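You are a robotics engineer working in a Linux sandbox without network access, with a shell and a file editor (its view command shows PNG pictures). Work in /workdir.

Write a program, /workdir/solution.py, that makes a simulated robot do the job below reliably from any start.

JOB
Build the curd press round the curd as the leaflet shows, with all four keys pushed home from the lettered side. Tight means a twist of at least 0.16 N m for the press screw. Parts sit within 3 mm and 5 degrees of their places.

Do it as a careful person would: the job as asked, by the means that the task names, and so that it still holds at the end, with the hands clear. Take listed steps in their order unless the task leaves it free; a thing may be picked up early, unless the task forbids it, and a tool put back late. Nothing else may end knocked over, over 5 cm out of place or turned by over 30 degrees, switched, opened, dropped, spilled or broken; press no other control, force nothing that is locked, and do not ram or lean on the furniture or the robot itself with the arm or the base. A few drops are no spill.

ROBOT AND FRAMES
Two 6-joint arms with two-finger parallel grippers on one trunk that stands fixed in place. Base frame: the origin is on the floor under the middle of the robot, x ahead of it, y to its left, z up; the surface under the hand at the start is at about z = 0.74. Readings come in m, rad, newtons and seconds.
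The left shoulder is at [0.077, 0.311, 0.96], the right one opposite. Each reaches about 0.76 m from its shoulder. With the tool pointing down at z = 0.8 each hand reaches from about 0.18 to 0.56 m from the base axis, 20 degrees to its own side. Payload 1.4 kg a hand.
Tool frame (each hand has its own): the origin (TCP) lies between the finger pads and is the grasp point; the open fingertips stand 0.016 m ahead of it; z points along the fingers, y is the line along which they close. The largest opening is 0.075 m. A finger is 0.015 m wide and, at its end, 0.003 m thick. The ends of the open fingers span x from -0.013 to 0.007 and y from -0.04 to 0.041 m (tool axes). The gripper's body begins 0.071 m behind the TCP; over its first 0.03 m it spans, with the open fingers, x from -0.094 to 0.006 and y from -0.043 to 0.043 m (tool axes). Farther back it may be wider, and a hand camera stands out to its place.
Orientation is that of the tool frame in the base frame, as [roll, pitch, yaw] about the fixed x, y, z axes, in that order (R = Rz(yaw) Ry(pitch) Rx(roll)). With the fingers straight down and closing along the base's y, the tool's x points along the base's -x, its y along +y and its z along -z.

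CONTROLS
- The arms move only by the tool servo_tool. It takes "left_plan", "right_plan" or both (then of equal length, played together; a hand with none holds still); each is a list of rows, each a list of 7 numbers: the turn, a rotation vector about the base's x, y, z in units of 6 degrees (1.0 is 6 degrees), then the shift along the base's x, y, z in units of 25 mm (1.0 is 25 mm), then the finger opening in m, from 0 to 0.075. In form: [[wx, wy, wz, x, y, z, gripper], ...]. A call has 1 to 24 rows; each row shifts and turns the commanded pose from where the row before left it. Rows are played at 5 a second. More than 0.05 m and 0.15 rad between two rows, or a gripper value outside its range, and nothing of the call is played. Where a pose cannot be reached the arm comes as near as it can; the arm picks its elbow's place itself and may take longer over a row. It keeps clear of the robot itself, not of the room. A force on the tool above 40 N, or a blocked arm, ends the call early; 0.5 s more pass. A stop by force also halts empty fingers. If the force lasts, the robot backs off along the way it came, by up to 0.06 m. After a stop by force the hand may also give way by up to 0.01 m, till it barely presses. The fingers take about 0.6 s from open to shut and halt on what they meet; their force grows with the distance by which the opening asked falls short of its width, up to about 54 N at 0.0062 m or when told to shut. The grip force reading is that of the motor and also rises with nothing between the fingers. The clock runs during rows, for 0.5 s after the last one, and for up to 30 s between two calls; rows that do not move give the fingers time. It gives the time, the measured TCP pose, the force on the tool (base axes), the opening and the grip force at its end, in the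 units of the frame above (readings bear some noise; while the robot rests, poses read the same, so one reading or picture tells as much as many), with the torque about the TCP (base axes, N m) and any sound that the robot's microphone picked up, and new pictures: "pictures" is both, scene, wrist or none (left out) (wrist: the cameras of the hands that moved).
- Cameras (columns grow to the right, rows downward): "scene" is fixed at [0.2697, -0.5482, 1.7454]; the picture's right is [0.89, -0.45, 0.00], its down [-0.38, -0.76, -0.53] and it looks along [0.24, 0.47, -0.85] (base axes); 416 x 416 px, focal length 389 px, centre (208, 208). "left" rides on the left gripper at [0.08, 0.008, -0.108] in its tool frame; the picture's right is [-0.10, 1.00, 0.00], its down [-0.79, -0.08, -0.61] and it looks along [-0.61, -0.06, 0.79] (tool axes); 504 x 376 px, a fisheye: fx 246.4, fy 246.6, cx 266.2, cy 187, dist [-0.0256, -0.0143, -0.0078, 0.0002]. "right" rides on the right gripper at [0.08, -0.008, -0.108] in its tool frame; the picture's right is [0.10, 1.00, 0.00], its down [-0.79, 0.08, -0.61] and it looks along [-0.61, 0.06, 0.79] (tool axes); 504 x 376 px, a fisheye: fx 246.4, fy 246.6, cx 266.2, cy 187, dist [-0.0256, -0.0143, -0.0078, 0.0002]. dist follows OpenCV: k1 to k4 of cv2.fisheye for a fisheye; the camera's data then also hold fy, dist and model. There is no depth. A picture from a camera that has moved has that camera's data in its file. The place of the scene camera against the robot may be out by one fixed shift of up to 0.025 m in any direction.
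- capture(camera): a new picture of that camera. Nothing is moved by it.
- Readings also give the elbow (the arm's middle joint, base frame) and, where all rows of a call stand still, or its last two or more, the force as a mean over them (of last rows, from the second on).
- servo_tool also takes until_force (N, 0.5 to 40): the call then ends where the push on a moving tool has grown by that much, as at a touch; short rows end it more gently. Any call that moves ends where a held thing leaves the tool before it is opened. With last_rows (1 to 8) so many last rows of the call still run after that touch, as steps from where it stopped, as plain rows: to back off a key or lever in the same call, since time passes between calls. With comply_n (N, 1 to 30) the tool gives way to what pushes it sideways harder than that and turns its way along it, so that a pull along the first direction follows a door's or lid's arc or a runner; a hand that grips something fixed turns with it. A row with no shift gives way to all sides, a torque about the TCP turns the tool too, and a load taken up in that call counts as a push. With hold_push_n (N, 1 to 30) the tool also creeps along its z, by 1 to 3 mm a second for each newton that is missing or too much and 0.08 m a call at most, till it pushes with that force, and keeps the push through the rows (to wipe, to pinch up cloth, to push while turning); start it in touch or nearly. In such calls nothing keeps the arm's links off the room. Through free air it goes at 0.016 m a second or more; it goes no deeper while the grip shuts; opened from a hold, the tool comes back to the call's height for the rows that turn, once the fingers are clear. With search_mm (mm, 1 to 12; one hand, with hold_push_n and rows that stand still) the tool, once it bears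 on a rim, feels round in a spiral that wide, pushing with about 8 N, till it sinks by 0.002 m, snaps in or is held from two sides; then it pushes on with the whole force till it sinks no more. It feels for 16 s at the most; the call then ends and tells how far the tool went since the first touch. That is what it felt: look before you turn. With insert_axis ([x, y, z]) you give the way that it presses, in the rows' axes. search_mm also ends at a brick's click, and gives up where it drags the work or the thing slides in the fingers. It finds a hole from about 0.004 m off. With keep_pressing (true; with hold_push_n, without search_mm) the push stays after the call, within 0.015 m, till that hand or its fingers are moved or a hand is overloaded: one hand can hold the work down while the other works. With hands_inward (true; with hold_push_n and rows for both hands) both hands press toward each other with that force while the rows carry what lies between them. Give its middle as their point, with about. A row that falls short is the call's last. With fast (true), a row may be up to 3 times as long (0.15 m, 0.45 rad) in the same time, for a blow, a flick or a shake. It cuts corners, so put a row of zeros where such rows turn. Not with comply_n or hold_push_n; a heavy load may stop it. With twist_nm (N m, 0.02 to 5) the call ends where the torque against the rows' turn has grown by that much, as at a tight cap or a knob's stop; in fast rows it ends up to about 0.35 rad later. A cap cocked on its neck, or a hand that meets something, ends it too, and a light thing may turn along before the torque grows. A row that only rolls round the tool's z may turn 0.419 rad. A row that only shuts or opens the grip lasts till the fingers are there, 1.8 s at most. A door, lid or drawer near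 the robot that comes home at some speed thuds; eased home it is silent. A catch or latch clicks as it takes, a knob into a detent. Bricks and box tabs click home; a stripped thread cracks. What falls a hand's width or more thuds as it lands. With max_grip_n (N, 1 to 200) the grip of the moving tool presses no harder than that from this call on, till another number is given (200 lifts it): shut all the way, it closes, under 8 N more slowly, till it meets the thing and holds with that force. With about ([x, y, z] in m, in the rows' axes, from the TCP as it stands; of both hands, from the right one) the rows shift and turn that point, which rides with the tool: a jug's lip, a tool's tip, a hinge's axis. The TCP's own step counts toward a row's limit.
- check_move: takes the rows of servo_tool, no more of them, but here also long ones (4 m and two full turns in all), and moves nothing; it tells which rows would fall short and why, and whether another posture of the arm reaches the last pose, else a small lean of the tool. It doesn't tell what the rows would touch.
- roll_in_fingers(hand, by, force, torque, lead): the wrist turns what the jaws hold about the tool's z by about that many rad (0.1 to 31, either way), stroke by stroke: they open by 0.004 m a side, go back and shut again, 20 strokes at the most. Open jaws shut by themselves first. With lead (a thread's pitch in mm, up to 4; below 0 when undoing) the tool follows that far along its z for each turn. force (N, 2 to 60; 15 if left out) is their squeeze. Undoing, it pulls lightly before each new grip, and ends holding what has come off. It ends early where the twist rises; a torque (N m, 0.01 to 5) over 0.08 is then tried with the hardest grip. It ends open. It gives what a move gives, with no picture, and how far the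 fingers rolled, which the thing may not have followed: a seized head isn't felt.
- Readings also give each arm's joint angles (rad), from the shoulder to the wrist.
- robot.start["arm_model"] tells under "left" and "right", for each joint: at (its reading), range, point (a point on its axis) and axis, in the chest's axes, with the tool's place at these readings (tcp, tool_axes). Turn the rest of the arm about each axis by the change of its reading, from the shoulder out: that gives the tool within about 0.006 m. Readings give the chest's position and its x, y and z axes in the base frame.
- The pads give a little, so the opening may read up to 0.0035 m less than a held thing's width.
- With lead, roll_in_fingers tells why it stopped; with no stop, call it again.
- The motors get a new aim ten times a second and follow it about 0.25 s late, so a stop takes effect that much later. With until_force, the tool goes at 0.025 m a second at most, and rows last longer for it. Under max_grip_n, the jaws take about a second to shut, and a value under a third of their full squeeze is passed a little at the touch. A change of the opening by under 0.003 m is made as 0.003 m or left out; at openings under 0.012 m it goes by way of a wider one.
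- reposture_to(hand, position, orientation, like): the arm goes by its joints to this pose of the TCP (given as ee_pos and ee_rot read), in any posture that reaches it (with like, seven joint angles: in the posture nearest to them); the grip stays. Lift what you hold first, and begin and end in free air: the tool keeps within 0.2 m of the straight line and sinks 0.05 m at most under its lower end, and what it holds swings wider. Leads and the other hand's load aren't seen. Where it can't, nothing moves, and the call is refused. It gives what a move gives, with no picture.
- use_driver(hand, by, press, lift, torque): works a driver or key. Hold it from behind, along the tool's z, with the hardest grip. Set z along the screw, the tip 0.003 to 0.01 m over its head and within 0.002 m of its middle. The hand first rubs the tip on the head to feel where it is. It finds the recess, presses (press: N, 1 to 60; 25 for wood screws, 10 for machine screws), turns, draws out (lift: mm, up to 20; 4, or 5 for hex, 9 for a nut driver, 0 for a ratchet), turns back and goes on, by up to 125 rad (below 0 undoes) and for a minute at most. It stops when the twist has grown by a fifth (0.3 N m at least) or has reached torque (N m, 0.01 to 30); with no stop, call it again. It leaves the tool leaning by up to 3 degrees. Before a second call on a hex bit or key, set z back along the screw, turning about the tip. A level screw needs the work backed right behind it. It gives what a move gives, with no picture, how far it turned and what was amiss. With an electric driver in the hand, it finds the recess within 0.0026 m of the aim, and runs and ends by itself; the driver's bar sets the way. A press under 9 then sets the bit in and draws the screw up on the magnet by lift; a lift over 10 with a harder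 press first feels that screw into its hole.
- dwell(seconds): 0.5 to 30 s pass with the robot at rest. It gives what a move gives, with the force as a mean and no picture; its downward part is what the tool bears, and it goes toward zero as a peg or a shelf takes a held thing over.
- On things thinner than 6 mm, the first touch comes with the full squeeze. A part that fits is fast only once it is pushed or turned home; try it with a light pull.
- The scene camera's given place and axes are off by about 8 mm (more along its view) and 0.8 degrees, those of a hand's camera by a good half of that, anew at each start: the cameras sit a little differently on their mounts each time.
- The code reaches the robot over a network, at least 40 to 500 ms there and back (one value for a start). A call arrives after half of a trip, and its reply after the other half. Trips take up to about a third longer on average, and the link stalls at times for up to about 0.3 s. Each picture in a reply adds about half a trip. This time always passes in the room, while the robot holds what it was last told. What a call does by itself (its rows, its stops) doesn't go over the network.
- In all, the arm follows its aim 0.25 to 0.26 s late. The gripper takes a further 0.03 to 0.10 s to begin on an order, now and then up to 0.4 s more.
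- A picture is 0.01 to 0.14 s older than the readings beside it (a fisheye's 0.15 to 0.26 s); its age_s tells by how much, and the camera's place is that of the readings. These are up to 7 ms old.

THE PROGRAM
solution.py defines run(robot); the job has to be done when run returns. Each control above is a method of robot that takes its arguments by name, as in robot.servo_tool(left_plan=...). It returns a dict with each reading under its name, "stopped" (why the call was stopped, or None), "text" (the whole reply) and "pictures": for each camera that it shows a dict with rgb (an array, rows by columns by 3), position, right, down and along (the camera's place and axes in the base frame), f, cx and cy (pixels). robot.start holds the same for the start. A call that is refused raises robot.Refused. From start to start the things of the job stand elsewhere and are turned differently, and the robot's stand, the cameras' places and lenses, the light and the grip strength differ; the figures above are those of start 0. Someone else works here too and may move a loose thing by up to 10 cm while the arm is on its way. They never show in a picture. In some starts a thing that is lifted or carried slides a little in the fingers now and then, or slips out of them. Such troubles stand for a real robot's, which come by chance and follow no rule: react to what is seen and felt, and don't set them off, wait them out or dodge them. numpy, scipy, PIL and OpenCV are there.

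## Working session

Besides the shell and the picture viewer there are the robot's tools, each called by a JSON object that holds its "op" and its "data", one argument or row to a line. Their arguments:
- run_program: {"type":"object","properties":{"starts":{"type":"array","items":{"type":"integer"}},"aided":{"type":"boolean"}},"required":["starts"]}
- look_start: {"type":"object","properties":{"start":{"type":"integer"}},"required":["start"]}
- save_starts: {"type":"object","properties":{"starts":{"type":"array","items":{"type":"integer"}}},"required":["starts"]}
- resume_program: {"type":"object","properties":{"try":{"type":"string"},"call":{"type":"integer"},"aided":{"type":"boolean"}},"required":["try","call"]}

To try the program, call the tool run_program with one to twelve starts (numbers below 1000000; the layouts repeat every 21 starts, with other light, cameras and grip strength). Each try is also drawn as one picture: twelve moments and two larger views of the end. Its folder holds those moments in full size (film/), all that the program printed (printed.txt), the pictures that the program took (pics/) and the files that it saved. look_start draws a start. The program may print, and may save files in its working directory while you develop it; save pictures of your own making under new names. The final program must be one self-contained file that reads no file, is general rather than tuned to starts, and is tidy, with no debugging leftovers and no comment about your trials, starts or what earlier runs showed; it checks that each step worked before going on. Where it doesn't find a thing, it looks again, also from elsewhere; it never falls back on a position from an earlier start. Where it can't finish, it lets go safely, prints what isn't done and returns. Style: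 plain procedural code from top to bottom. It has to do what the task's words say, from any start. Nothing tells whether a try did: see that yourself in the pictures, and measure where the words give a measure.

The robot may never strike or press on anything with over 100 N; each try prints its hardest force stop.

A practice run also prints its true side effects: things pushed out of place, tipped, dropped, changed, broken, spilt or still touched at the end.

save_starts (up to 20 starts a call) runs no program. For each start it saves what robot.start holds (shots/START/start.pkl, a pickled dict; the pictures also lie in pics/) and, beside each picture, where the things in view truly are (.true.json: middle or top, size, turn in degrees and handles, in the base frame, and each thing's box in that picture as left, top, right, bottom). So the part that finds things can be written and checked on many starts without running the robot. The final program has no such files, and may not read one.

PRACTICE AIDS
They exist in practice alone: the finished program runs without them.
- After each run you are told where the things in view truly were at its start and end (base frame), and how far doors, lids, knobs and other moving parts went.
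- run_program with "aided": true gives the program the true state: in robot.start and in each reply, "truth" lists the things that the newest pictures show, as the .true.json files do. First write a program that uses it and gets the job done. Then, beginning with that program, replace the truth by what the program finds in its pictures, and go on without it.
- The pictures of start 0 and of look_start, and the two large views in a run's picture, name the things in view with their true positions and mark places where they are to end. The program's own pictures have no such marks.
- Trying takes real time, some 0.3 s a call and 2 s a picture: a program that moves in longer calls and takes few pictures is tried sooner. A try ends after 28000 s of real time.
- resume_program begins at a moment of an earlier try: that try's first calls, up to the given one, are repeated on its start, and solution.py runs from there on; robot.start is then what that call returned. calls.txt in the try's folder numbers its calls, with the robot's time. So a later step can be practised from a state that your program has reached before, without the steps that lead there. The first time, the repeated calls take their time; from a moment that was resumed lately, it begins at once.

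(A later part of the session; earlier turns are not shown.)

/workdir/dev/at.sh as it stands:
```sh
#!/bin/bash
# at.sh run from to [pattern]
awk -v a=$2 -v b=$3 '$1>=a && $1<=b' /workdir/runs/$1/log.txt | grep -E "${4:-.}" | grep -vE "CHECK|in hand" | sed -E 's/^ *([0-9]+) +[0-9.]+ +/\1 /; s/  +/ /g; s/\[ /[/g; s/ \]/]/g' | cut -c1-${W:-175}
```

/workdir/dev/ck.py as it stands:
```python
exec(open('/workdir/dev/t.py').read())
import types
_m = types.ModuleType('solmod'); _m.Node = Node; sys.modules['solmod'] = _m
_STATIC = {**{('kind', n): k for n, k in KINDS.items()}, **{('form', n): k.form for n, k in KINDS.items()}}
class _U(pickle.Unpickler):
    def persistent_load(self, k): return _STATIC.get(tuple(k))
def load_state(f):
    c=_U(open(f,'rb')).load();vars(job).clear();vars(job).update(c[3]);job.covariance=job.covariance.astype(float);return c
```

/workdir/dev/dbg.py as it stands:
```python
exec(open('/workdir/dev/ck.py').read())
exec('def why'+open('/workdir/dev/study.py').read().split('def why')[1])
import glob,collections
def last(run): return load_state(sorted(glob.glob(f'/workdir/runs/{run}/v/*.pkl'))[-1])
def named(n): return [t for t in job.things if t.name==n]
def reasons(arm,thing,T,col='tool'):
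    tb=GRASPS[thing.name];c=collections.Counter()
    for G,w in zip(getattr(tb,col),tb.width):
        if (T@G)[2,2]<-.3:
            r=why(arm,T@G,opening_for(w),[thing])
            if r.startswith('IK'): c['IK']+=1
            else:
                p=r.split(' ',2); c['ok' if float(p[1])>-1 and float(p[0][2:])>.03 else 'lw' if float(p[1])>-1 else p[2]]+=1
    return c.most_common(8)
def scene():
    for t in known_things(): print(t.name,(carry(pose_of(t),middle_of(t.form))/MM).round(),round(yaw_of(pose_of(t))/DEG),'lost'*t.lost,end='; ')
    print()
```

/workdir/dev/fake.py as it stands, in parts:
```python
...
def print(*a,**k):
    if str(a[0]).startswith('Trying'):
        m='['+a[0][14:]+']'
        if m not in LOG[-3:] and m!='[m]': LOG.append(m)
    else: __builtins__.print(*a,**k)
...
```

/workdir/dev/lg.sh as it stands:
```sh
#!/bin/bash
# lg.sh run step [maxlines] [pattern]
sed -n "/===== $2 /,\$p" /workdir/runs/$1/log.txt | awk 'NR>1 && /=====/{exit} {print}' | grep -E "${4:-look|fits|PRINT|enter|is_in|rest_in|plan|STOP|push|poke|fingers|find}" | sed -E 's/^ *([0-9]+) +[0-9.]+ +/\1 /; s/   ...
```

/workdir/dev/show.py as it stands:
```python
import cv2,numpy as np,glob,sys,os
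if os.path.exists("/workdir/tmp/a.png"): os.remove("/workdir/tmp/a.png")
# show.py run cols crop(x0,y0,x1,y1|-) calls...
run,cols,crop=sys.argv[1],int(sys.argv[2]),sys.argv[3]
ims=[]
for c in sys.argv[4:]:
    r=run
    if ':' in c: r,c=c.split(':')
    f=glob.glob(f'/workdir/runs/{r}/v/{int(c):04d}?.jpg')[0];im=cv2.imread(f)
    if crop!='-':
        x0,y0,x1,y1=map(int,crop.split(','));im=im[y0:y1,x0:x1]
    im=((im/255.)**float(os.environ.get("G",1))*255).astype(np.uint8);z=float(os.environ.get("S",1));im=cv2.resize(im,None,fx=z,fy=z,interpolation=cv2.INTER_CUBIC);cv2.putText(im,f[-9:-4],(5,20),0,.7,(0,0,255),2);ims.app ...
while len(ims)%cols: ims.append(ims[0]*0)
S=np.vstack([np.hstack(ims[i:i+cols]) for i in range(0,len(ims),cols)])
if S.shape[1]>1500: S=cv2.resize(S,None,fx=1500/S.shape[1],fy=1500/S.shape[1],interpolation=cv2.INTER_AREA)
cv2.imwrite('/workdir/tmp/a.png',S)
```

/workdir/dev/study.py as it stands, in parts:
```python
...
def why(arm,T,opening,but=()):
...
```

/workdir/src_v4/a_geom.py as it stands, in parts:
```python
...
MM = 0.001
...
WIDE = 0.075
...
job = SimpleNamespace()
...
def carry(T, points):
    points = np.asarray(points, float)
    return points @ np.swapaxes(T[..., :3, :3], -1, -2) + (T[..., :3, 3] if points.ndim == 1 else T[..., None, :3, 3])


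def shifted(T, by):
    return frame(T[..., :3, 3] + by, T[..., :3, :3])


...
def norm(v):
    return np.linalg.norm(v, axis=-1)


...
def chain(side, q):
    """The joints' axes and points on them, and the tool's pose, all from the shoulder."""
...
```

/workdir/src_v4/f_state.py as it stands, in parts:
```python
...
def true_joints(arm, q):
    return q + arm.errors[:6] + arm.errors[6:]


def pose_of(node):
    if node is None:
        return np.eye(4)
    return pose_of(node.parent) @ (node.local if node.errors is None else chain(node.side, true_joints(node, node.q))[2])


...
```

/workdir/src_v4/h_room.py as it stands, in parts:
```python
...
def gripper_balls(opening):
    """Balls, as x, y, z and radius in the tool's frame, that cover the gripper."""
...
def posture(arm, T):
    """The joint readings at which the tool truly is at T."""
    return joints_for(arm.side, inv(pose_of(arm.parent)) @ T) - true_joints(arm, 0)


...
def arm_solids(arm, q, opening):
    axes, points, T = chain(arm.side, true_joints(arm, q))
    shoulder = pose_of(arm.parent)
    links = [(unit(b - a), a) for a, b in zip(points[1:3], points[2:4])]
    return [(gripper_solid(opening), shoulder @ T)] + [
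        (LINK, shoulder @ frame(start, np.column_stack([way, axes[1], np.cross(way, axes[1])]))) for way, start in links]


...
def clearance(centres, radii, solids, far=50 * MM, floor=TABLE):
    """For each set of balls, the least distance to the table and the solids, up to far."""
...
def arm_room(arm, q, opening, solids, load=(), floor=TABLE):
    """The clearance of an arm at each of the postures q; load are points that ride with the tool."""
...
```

View /workdir/tmp/a.png

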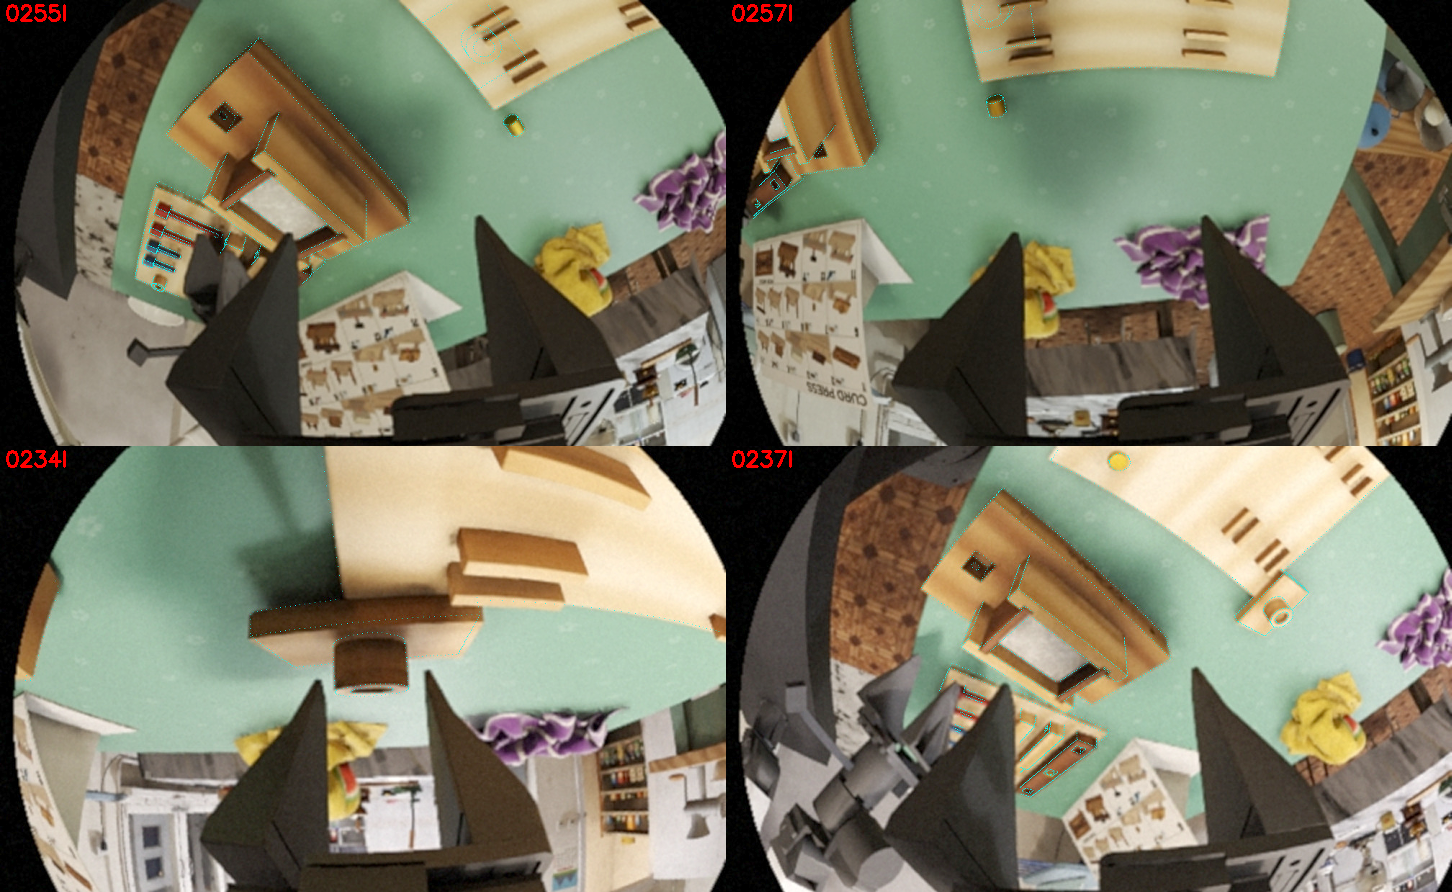

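```bash
cd /workdir; grep -E "=====|PRINT|thud" runs/021_start18/log.txt | cut -c1-90 | sed -E 's/ +[0-9]+\.[0-9] / /; s/PRINT Trying again://' | tr '\n' '|'; echo; W=150 dev/at.sh 021_start18 372 384 'move|STOP|TEXT|PRINT|plan|push|poke|enter|fingers'; echo; W=220 dev/at.sh 021_start14 452 472 'move|STOP|TEXT|PRINT|plan|push|poke|enter|fingers'
```

```text
  14 ===== 1 base|  32 ===== 2 plate|  57 ===== 3 curd|  77 ===== 4 side board| 109 ===== 5 side board| 153 ===== 6 end board| 156  the end board is not where it was| 202 ===== 7 end board| 206  the end board lies otherwise than was thought| 277  the end board has not stayed in its place| 311 ===== 8 follower| 313  the follower lies otherwise than was thought| 340 ===== 9 pad| 344  the pad is not where it was| 372 ===== 10 upright| 381  the right arm is held up| 441 ===== 11 upright| 470 ===== 12 long key| 513 ===== 13 long key| 516  the long key is not where it was| 527  the right arm is held up| 528  the right arm is held up| 533  the base is not where it was| 573 TEXT heard: thud| 590  the long key is not in its hole| 590 PRINT The press is not finished: the long key could not be put in its place. N|
372 plan upright right -0.85 direct pt [0. 0. 125.] lean 35 skew 0 seat [514. -11. 754.]
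373 move r at [522. -272. 811.] len 211 err [0.2 0.3 2.3] w 34.9
375 move r at [525. -258. 788.] len 26 err [0.4 -0.6 1.4] w 34.9
377 move r at [527. -253. 783.] len 20 err [1.1 -6.1 10.6] w 35.1
378 move r at [526. -252. 782.] len 12 err [0.4 -4.9 9.5] w 35.1
379 move r at [525. -250. 781.] len 11 err [-0.5 -2.6 9.] w 35.2
380 move r at [526. -248. 780.] len 9 err [0. -1. 8.4] w 35.2
381 move r at [523. -258. 780.] len 38 err [1.2 14.4 -28.7] w 34.9
381 PRINT Trying again: the right arm is held up
382 move l at [290. 451. 1000.] len 456 err [-0.2 1. -0.3] w 27.4
383 move r at [412. -115. 992.] len 286 err [-2.4 -0.5 -10.6] w 75.0
384 plan upright right -1.57 staging pt [0. 0. 115.] lean 39 skew 0 seat [321. 41. 751.]

452 plan beam right -2.88 staging pt [0. 0. 15.] lean 39 skew 18 seat [513. -270. 750.]
454 move r at [620. -352. 813.] len 419 err [-0.6 0. 0.6] w 48.4
456 move r at [622. -360. 790.] len 26 err [1.1 0.5 3.1] w 48.4
458 move r at [634. -362. 787.] len 21 err [11.1 5.1 16.9] w 48.4
458 PRINT Trying again: the right arm is held up
458 plan beam right -2.73 staging pt [0. 0. 15.] lean 39 skew 18 seat [525. -271. 750.]
459 move r at [606. -343. 786.] len 34 err [-9.9 -3.8 -19.] w 48.4
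459 PRINT Trying again: the right arm is held up
459 plan beam right -2.73 staging pt [0. 0. 15.] lean 39 skew 18 seat [564. -265. 750.]
460 move r at [612. -342. 801.] len 22 err [-4. -2.1 -3.9] w 48.4
461 PRINT Trying again: the right arm cannot reach far enough
461 plan beam right -2.82 direct pt [0. 0. 15.] lean 44 skew 24 seat [422. -0. 885.]
463 move r at [612. -337. 795.] len 6 err [-3.1 0.1 -5.6] w 48.4
465 move r at [621. -355. 786.] len 22 err [0.4 -0.2 4.1] w 48.4
467 move r at [627. -365. 773.] len 21 err [1.6 1.7 4.2] w 48.4
468 move r at [629. -367. 771.] len 5 err [3.5 0.1 2.5] w 48.4
469 move r at [629. -367. 771.] len 4 err [3.4 -0.3 2.3] w 48.4
470 move r at [629. -367. 771.] len 4 err [3.4 -0.4 2.4] w 48.4
471 move r at [609. -337. 793.] len 44 err [-7. 0. -8.2] w 48.4
471 PRINT Trying again: the fingers do not get round the beam
472 move r at [496. -381. 975.] len 219 err [3.1 -0. 2.3] w 75.1
```

```bash
cd /workdir; G=.8 S=.72 python3 dev/show.py 021_start18 2 - 376 384 021_start14:457 021_start14:466; W=150 dev/at.sh 021_start18 513 534 'move|STOP|TEXT|PRINT|plan|push|poke|enter|fingers'; W=150 dev/at.sh 021_start15 690 704 'move|STOP|TEXT|PRINT|plan|push|poke|enter|fingers|===' | head -12
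```

```text
513 plan long key right -0.28 direct pt [0. -11. 4.] lean 12 skew 0 seat [293. -64. 764.]
514 move r at [411. -113. 815.] len 85 err [0.5 -1. -0.6] w 25.0
516 move r at [411. -112. 816.] len 1 err [0.8 -0.2 0.3] w 25.0
516 PRINT Trying again: the long key is not where it was
517 move r at [394. -108. 992.] len 180 err [-0.5 -1. -2.8] w 75.0
519 move r at [359. -310. 988.] len 205 err [1.6 -0.7 0.4] w 75.0
520 plan long key right -0.08 direct pt [0. -11. 2.] lean 21 skew 0 seat [293. -64. 764.]
521 move r at [404. -93. 817.] len 279 err [0.6 -1.3 -0.4] w 25.0
523 move r at [412. -92. 789.] len 27 err [-0.6 -0.7 -2.] w 25.0
525 move r at [418. -91. 774.] len 18 err [-1.5 -0.9 0.4] w 25.0
526 fingers r 0.0 -> 14.9 F 55.7 moved [1. 0.1 0.1]
527 move r at [408. -96. 780.] len 25 err [-10.8 -5. -18.6] w 15.0
527 PRINT Trying again: the right arm is held up
527 plan long key right -0.04 direct pt [0. -11.61 2.43] lean 19 skew 0 seat [293. -64. 764.]
528 move r at [285. -131. 794.] len 142 err [11.6 8.5 19.7] w 15.1
528 PRINT Trying again: the right arm is held up
528 plan long key right -0.04 direct pt [0. -11.61 2.43] lean 33 skew 0 seat [293. -64. 764.]
529 move r at [272. -141. 775.] len 24 err [-0.9 -1. 0.4] w 15.1
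531 move l at [254. 70. 906.] len 396 err [0.3 0.8 -0.5] w 75.0
533 PRINT Trying again: the base is not where it was
534 move l at [398. 180. 992.] len 198 err [-2. 0.3 -1.8] w 75.0
690 push 1 foot [-1.4 -26.2 0.6] rot [0. 0.1 0.3] F [0. 0. 0.]
691 push 1 foot [0.5 -10.9 2.] rot [-0.1 -0.2 0.4] F [0. 0. 0.]
692 push 1 foot [-0.5 0.2 -0.2] rot [-0.2 -0.1 0.3] F [0. 0. 0.]
693 poke 1 foot [-0.1 1. 1.2] rot [-0.2 0.1 0.1] F [-0. 3. -0.]
694 move r at [489. -139. 774.] len 15 err [0.9 1.5 -3.2] w 0.0
696 ===== 13 long key
696 plan long key right -0.28 direct pt [0. -11. 4.] lean 12 skew 0 seat [295. -81. 766.]
697 TEXT right hand out of reach, approached as far as the arm can: row 11 (row 11: the arm would meet the other arm; short by 0.01 m and 0.07 rad)
697 move r at [426. -206. 944.] len 238 err [95.9 105.7 128.] w 25.0
697 PRINT Trying again: the right arm is held up
697 plan long key right -0.28 direct pt [0. -11. 4.] lean 12 skew 0 seat [295. -81. 766.]
698 TEXT right hand out of reach, approached as far as the arm can: row 2 (row 2: the arm would meet the other arm; short by 0.005 m and 0.035 rad)
```

View /workdir/tmp/a.png

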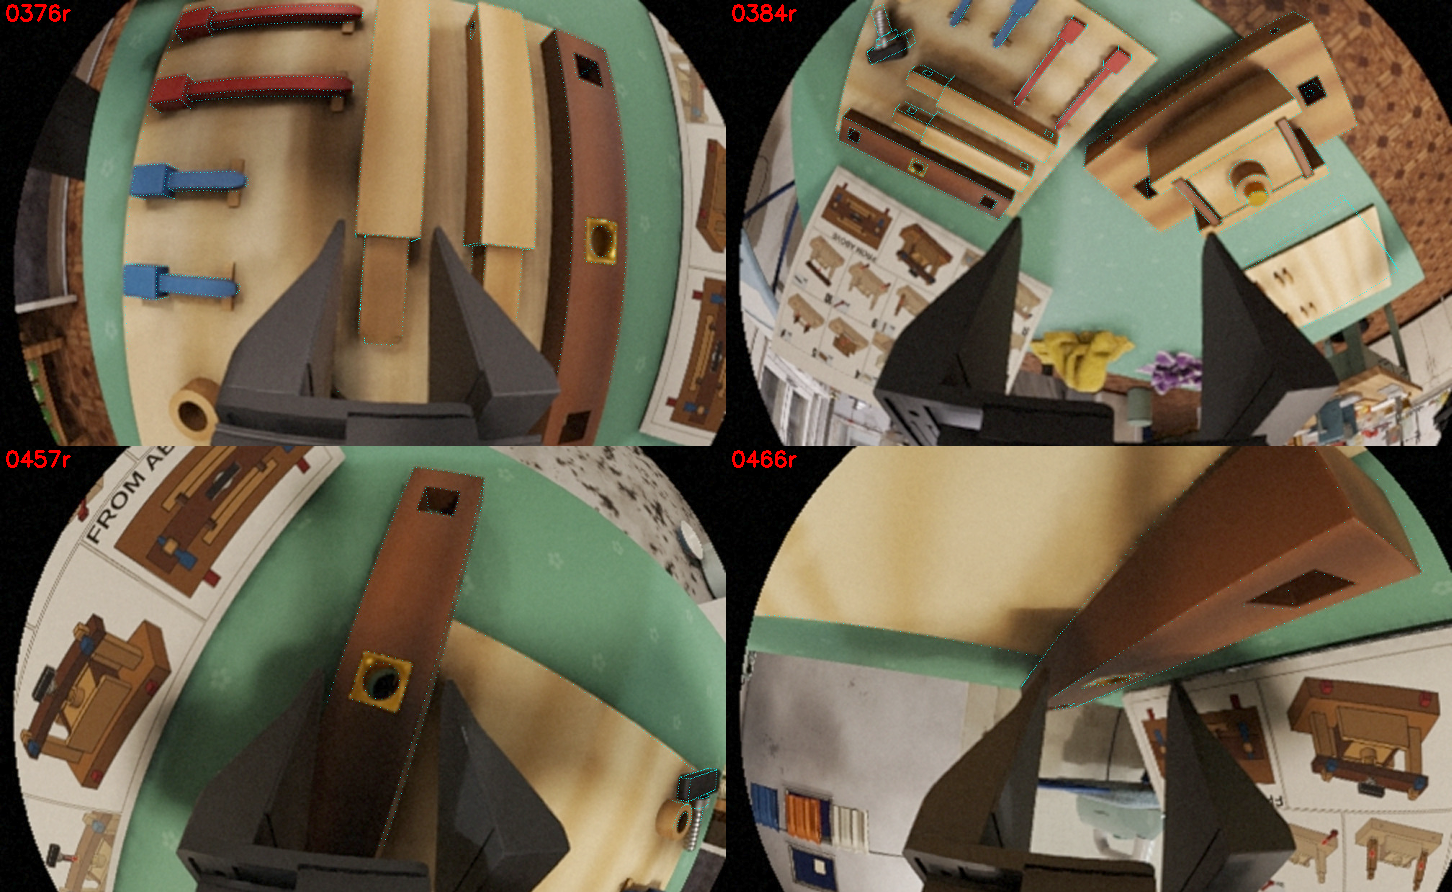

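```bash
cd /workdir; cat > tmp/q.py <<'EOF'
exec(open('/workdir/dev/dbg.py').read())
load_state('/workdir/runs/021_start18/v/0376.pkl'); scene()
arm=job.arms[1]; up=sorted(named('upright'),key=lambda t:pose_of(t)[0,3])[0]
T=shifted(pose_of(arm),np.array([1,5,-15])*MM); print(T.round(3)); print(why(arm,T,.035,[up]), why(arm,T,.035,[]))
print(pose_of(job.arms[0])[:3,3], arm_room(arm,posture(arm,T)[None],.035,arm_solids(job.arms[0],job.arms[0].q,.03),floor=0))
EOF
python3 tmp/q.py; G=.8 S=.72 python3 dev/show.py 021_start18 2 - 374 515 522 524
```

```text
left tray [520. 385. 745.] 0 ; right tray [ 527. -241.  745.] -7 ; base [417.  15. 765.] -15 ; side board [407. -21. 809.] -15 ; side board [426.  51. 810.] 165 ; end board [465.   2. 816.] -15 ; end board [368.  27. 815.] -15 ; curd [416.  15. 813.] -15 ; plate [417.  15. 787.] 165 ; follower [415.  16. 849.] -15 ; pad [414.  16. 866.] 165 ; long key [ 465. -118.  758.] -96 ; long key [ 459. -167.  758.] -97 ; short key [ 431. -215.  758.] -97 ; short key [ 425. -264.  759.] -96 ; upright [ 531. -205.  763.] 136 ; upright [ 582. -211.  764.] 137 ; holder [ 428. -328.  761.] -7 ; beam [ 635. -253.  761.] 84 ; screw [ 483. -345.  759.] 128 ; 
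[[ 0.091  0.993  0.081  0.526]
 [ 0.81  -0.121  0.574 -0.253]
 [ 0.579  0.014 -0.815  0.773]
 [ 0.     0.     0.     1.   ]]
lw0.51 1.2 screw [-58. -29. -50.  12.] lw0.51 1.2 screw [-58. -29. -50.  12.]
[0.416 0.019 0.924] [0.05]
```

View /workdir/tmp/a.png

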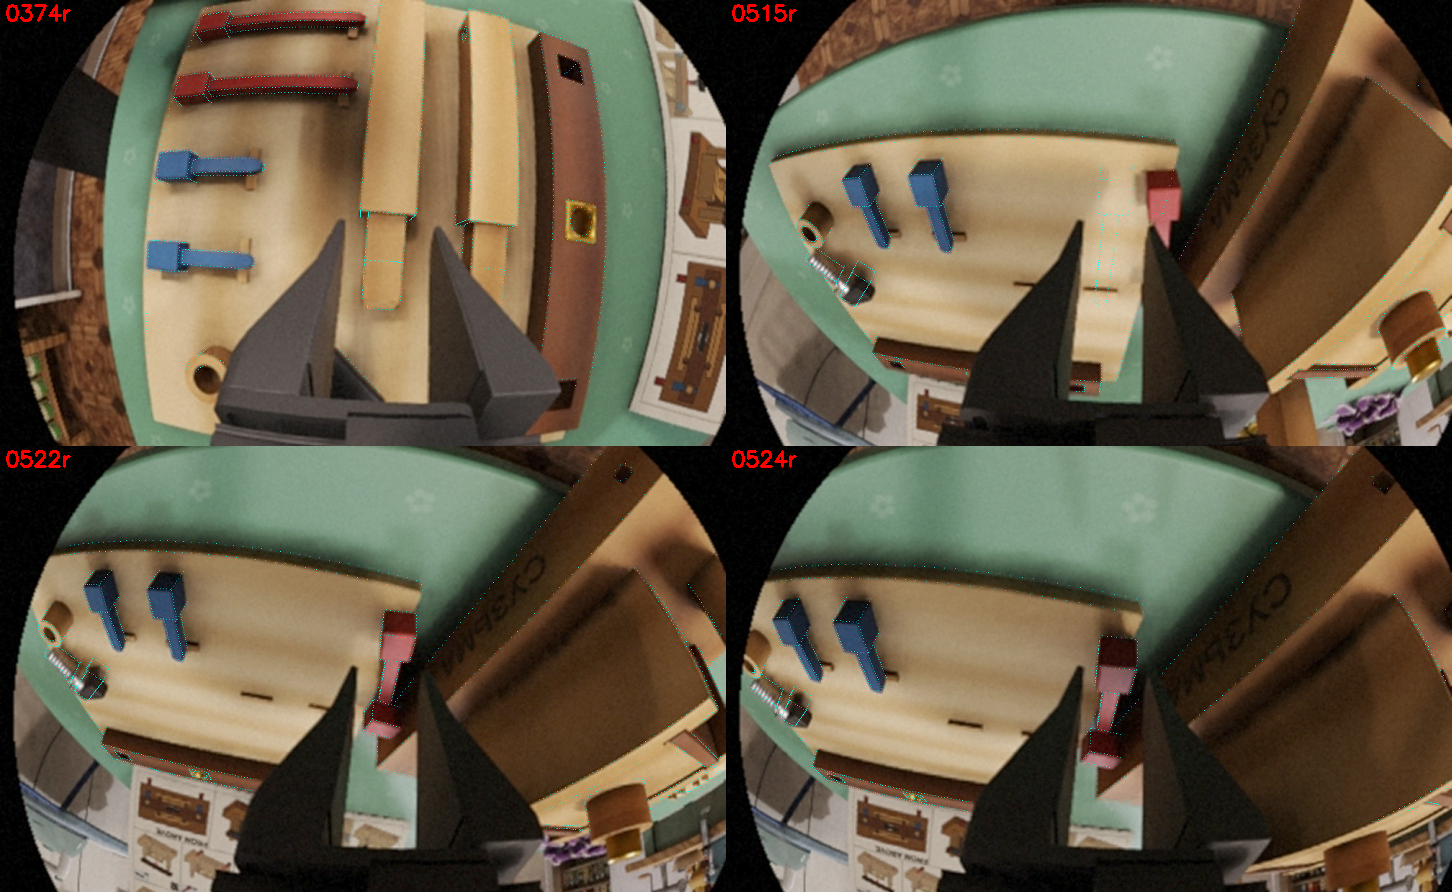

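```bash
cd /workdir; grep -h "TEXT.*reach" runs/021*/log.txt runs/017*/log.txt | sed -E 's/.*\(row [0-9]+: //; s/; short.*//' | sort | uniq -c; grep -c "other arm" runs/021*/log.txt runs/017*/log.txt | grep -v ":0"; W=150 dev/at.sh 021_start16 10 15; cat > tmp/q.py <<'EOF'
exec(open('/workdir/dev/dbg.py').read())
def rep(arm,other):
    print(arm.name,pose_of(arm)[:3,3].round(3),arm.q.round(2),'other',pose_of(other)[:3,3].round(3),other.q.round(2))
    for f,T in arm_solids(other,other.q,other.width):
        balls=gripper_balls(WIDE); _,pts,TT=chain(arm.side,true_joints(arm,arm.q))
        c=np.vstack([carry(TT,balls[:,:3]),[pts[2]+s*(pts[3]-pts[2]) for s in (0,.25,.5,.75,1)]]); r=np.r_[balls[:,3],[.055]*5]
        d=clearance(carry(pose_of(arm.parent),c)[:,None],r[:,None],[(f,T)],far=.3,floor=0); k=d.argmin()
        print('  ',round(d[k]*1000),balls[k].round(3) if k<len(balls) else k-len(balls))
f=sorted(glob.glob('/workdir/runs/021_start15/ck_*.pkl'))[-1]; print(f)
for f in ('/workdir/runs/021_start15/ck_0696.pkl',):
    load_state(f); l,r=job.arms; rep(r,l)
    key=[t for t in named('long key') if t not in job.built][0]
EOF
python3 tmp/q.py
```

```text
      3 the arm can't take that pose from this posture
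     16 the arm would meet the other arm
runs/021_start15/log.txt:6
runs/021_start16/log.txt:6
runs/021_start19/log.txt:1
runs/021_start2/log.txt:2
runs/021_start8/log.txt:1
11 move r at [419. -150. 1001.] len 209 err [-0.7 0.1 1.4] w 75.1
12 find base True 0.71 [470. 2. 765.]
12 find left tray True 0.57 [426. 301. 745.]
12 find curd True 0.5 [319. 416. 770.]
12 find plate True 0.62 [297. 269. 756.]
12 find follower True 0.45 [439. 379. 766.]
12 find pad True 0.72 [409. 181. 760.]
12 find right tray True 0.57 [422. -299. 745.]
12 find beam True 0.8 [559. -343. 760.]
12 find screw True 0.63 [314. -419. 760.]
13 TEXT left hand out of reach, approached as far as the arm can: row 11 (row 11: the arm would meet the other arm; short by 0.038 m and 0.07 rad)
13 move l at [448. 39. 869.] len 495 err [104.3 115.2 80.4] w 75.1
13 PRINT Trying again: the left arm is held up
14 TEXT left hand out of reach, approached as far as the arm can: row 1 (row 1: the arm would meet the other arm; short by 0.006 m and 0.0 rad)
14 move l at [448. 39. 868.] len 175 err [104.3 115.2 80.2] w 75.1
14 PRINT Trying again: the left arm is held up
15 TEXT left hand out of reach, approached as far as the arm can: row 1 (row 1: the arm would meet the other arm; short by 0.006 m and 0.0 rad)
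15 move l at [448. 39. 868.] len 175 err [104.3 115.2 80.2] w 75.1
15 PRINT Trying again: the left arm is held up
/workdir/runs/021_start15/ck_0696.pkl
right [ 0.489 -0.138  0.775] [0.16 0.76 1.77 0.34 1.15 1.78] other [ 0.316 -0.149  0.826] [ 1.15  0.67  1.6   0.24  1.83 -0.03]
   64 [-0.002 -0.049 -0.05   0.012]
   300 [-0.007 -0.039  0.015  0.002]
   84 0
```

```bash
cd /workdir; for s in 9 12 19; do echo "-- $s"; dev/lg.sh 021_start$s 3 300 'plan|look|PRINT|fits|fingers|rest_in' | sed -E 's/ seat \[.*//; s/moved.*//; s/base [0-9./]+ d[0-9.,]+ \| //' | cut -c1-125 | awk '/rest_in/{p=1} p' | head -13; done
```

```text
-- 9
73 rest_in 2 foot [-0.7 -0.2 -0.6] rot [0.2 0.1 0.1] F [-0. -0. -2.6]
74 fingers l 63.0 -> 62.8 F 0.0 
76 look l curd 0.86/299/1 d1.1,0.4 T [-1.9 -0.3 28.5] est [-1.5 -0.7 27.3] tilt 0 yaw 0.0
77 look r curd 0.63/260/7 d2.1,2.3 T [-1.9 -0.3 28.5] est [-3.1 -0.9 28.7] tilt 0 yaw 0.0
77 fits False foot [-2.8 -1.2 0.7] rot [-0.9 -0.8 -2.2] [0.67 0.75] -> foot [-2.8 -1.2 0.7] rot [-0.9 -0.8 -2.2]
77 PRINT Trying again: the curd has not stayed in its place
77 plan curd right -0.0 direct pt [0. 0. 20.] lean 1 skew 0
80 look r curd 0.87/287/7 d0.7,1.5 T [-1.9 -0.3 28.5] est [-3.1 -0.7 28.6] tilt 0 yaw 0.0
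82 look r curd 0.85/356/3 d1.1,0.2 T [-1.9 -0.3 28.5] est [-3.1 -0.5 28.5] tilt 0 yaw 0.0
84 fingers r 0.0 -> 47.7 F 6.8 
85 plan curd right -0.0 direct pt [0.26 0. 19.28] lean 1 skew 0
88 look r base 0.83/968/7 d1.4,0.4 T [0.8 1.6 48.5] est [-0. 0.8 49.] tilt 1 yaw 1.0
89 look l base 0.85/894/2 d0.6,0.2 T [0.8 1.6 48.5] est [-0. 0.7 49.] tilt 1 yaw 1.0
-- 12
97 rest_in 2 foot [-2.5 0.2 -1.1] rot [0.2 0.3 -0.2] F [0. 0. -2.6]
98 fingers l 63.0 -> 63.0 F 0.1 
100 look l curd 0.91/297/0 d0.8,0.3 T [-3.2 0. 28.5] est [-2.3 -0.1 27.6] tilt 0 yaw 0.0
101 look r plate! 0.42/147/2 d0.0,0.0 | curd 0.69/253/2 d0.8,0.3 T [-3.2 0. 28.5] est [-2.7 0.2 28.3] tilt 0 yaw 0.0
101 fits False foot [-2.7 0.1 0.3] rot [-0.2 -0. -0.] [0.74 0.79] -> foot [-2.7 0.1 0.3] rot [-0.2 -0. -0.]
101 PRINT Trying again: the curd has not stayed in its place
101 plan curd left -0.0 direct pt [0. 0. 20.] lean 6 skew 0
103 look l curd 0.85/357/7 d1.7,0.3 T [-3.2 0. 28.5] est [-2.9 0.1 28.2] tilt 0 yaw 0.0
105 look l curd 0.86/410/1 d0.1,0.2 T [-3.2 0. 28.5] est [-2.9 0.1 28.2] tilt 0 yaw 0.0
107 fingers l 0.0 -> 49.0 F 9.1 
108 plan curd left -0.0 direct pt [-1.02 0. 19.43] lean 6 skew 0
111 look l base 0.91/924/3 d0.8,0.1 T [-0.1 -0.2 50.5] est [0.6 0.3 50.1] tilt 0 yaw 0.0
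112 look r base 0.79/1079/5 d1.5,0.1 T [-0.1 -0.2 50.5] est [0.6 0.3 50.1] tilt 0 yaw 0.0
-- 19
78 rest_in 2 foot [-2.2 0.7 0.3] rot [0. 0.5 0.1] F [-0. -0. -2.6]
79 fingers l 63.0 -> 63.3 F 0.1 
81 look l curd 0.88/307/1 d0.6,0.7 T [-3.1 0.2 28.5] est [-2.3 0.5 27.8] tilt 0 yaw 180.0
82 look r curd 0.74/246/3 d1.1,2.2 T [-3.1 0.2 28.5] est [-3.1 0.6 28.5] tilt 0 yaw 180.0
82 fits False foot [-3. 0.1 0.5] rot [-1.3 -0.5 -2.2] [0.75 0.83] -> foot [-3. 0.1 0.5] rot [-1.3 -0.5 -2.2]
82 PRINT Trying again: the curd has not stayed in its place
82 plan curd left -0.0 direct pt [0. 0. 20.] lean 7 skew 0
84 look l curd 0.85/302/13 d0.8,1.9 T [-3.1 0.2 28.5] est [-3.1 0.2 28.7] tilt 0 yaw 180.0
86 look l curd 0.86/379/2 d0.5,0.2 T [-3.1 0.2 28.5] est [-3. 0.2 28.7] tilt 0 yaw 180.0
88 fingers l 0.0 -> 48.5 F 4.2 
89 plan curd left -0.0 direct pt [-0.11 0. 19.75] lean 6 skew 0
92 look l base 0.88/884/1 d0.7,0.1 T [-0.9 -0.2 50.5] est [-1.1 0.3 50.3] tilt 0 yaw 180.0
93 look r base 0.84/1190/0 d0.4,0.0 T [-0.9 -0.2 50.5] est [-1.1 0.3 50.3] tilt 0 yaw 180.0
```

```bash
cd /workdir; for s in 19 2 8; do grep -A2 -B1 "other arm" runs/021_start$s/log.txt | sed -E 's/^ *([0-9]+) +[0-9.]+ +/\1 /; s/out of reach, approached as far as the arm can//; s/  +/ /g' | cut -c1-120; done; ls runs/021_start16 | head -20; head -c 600 runs/021_start16/calls.txt
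```

```text
265 enter 2 foot [-0.5 8. 11.6] rot [-4. -2.8 0.1] toe [-0.4 7.8 7.5] F [-1.3 1.3 -1. ]
266 TEXT left hand : row 11 (row 11: the arm would meet the other arm; short by 0.004 m and 0.017 rad)
266 enter 2 foot [-2.4 5.6 3.1] rot [ 0.8 0.8 -0.1] F [ 0. 0. -1.5]
267 push 1 foot [-2.8 5.4 2.2] rot [ 0.7 0.7 -0.1] F [0. 0. 0.]
258 enter 2 foot [-3.4 5.8 10.1] rot [-3.5 -2.8 -0.1] toe [-3.2 5.8 6.1] F [-1.3 1.3 -1. ]
259 TEXT left hand : row 9 (row 9: the arm would meet the other arm; short by 0.007 m and 0.017 rad)
259 enter 2 foot [-5.4 7.7 2. ] rot [1.3 1.2 0. ] F [-0. 0. -1.5]
260 TEXT left hand : row 1 (row 1: the arm would meet the other arm; short by 0.006 m and 0.017 rad)
260 rest_in 2 foot [-5.5 7.5 1.9] rot [1.3 1.2 0. ] F [ 0. 0. -1.1]
261 look l base 0.70/795/29 d4.1,0.6 | side b! 0.11/522/2 d0.0,0.0 | follow 0.74/435/2 d0.2,0.4 T [-2.6 5.5 64.5] est [-
385 enter 2 foot [-2.9 -0.3 3.2] rot [-0.2 -8.4 -0.2] toe [-2.8 -0.3 1.9] F [-1.3 -0. -1. ]
386 TEXT left hand : row 12 (row 12: the arm would meet the other arm; short by 0.004 m and 0.017 rad)
386 enter 2 foot [-4.5 -1.1 -1.6] rot [ 0. 0.9 -0.4] F [-0. 0. -1.5]
387 rest_in 2 foot [-4.4 0.6 -1.2] rot [ 0.1 0.9 -0.3] F [ 0. 0. -1.1]
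calls.txt
film
film.png
log.txt
pics
printed.txt
solution.py
v
1 2.7 s servo_tool
2 2.8 s capture
3 5.5 s servo_tool
4 5.6 s capture
5 8.4 s servo_tool
6 8.6 s capture
7 10.6 s servo_tool
8 10.8 s capture
9 13.4 s servo_tool
10 13.6 s capture
11 16.2 s servo_tool
12 16.4 s capture
13 49.3 s servo_tool
14 50.5 s servo_tool
15 51.6 s servo_tool
16 52.8 s servo_tool
17 53.9 s servo_tool
18 55.1 s servo_tool
19 58.8 s servo_tool
20 62.0 s servo_tool
```

```bash
cd /workdir; cat > tmp/q.py <<'EOF'
exec(open('/workdir/dev/dbg.py').read())
def segs(arm):
    _,p,T=chain(arm.side,arm.read); S=np.array([0.06,0.3*arm.side,0.96]); p=p+S; T=shifted(T,S)
    return {'up':(p[1],p[2]),'fore':(p[2],p[3]),'wr':(p[3],p[4]),'hand':(p[4],carry(T,[-.044,0,-.07])),'fing':(carry(T,[-.02,0,-.06]),T[:3,3]),'cam':(carry(T,[0,0,-.13]),carry(T,[.08,0,-.108]))}
def dists():
    a,b=map(segs,job.arms); t=np.linspace(0,1,15)[:,None]; out=[]
    for n,(p,q) in a.items():
        for m,(r,s) in b.items():
            out.append((round(norm((p+t*(q-p))[:,None]-(r+t*(s-r))).min()*1000),n,m))
    l,r=job.arms
    mine=min(arm_room(x,x.q[None],x.width,arm_solids(y,y.q,y.width),floor=0)[0] for x,y in ((l,r),(r,l)))
    return sorted(out),mine
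for s,c in ((19,270),(2,261),(8,388)):
    f=sorted(f for f in glob.glob(f'/workdir/runs/021_start{s}/v/*.pkl') if int(f[-8:-4])>=c)[0]
    load_state(f); d,m=dists(); print(s,f[-8:],d[:4],round(m*1000))
best={}
for f in sorted(glob.glob('/workdir/runs/021_start*/v/*.pkl'))[::2]:
    load_state(f); d,m=dists()
    for v,n,k in d[:6]:
        key=tuple(sorted((n,k))); best.setdefault(key,[]).append(v)
for k,v in best.items(): print(k,sorted(v)[:8])
EOF
python3 tmp/q.py
```

```text
19 0270.pkl [(149, 'cam', 'fing'), (157, 'hand', 'fing'), (163, 'wr', 'fing'), (165, 'fing', 'fing')] 50
2 0261.pkl [(139, 'cam', 'fing'), (145, 'hand', 'fing'), (148, 'wr', 'hand'), (149, 'wr', 'fing')] 35
8 0388.pkl [(161, 'fing', 'fing'), (164, 'hand', 'fing'), (168, 'cam', 'fing'), (174, 'hand', 'hand')] 50
('fing', 'fing') [100, 100, 101, 102, 106, 106, 108, 109]
('fing', 'hand') [110, 121, 122, 125, 130, 134, 134, 135]
('cam', 'fing') [125, 126, 128, 128, 130, 131, 131, 131]
('hand', 'hand') [138, 140, 144, 145, 146, 147, 148, 151]
('cam', 'hand') [131, 133, 138, 141, 141, 141, 142, 143]
('hand', 'wr') [142, 146, 148, 148, 148, 151, 152, 153]
('fore', 'hand') [149, 152, 153, 155, 158, 161, 163, 163]
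('fing', 'wr') [146, 149, 158, 163, 163, 165, 165, 166]
('fing', 'fore') [192, 204, 204, 254, 284, 291, 306, 315]
('cam', 'fore') [165, 176, 177, 179, 181, 184, 186, 191]
('cam', 'up') [210, 220, 241, 245, 260, 261, 264, 264]
('cam', 'cam') [113, 120, 122, 125, 127, 128, 129, 130]
('fing', 'up') [201, 216, 293, 293, 294, 300, 301, 308]
('cam', 'wr') [173, 173, 176, 178, 178, 181, 181, 183]
('fore', 'fore') [155, 159, 159, 160, 161, 161, 164, 164]
('hand', 'up') [148, 149, 152, 155, 159, 159, 162, 166]
('up', 'wr') [147, 149, 151, 153, 156, 159, 161, 164]
('fore', 'up') [153, 159, 160, 160, 164, 166, 170, 172]
('fore', 'wr') [150, 156, 157, 157, 158, 160, 161, 162]
('up', 'up') [521, 530, 585, 594, 597, 597, 598, 599]
('wr', 'wr') [466]
```

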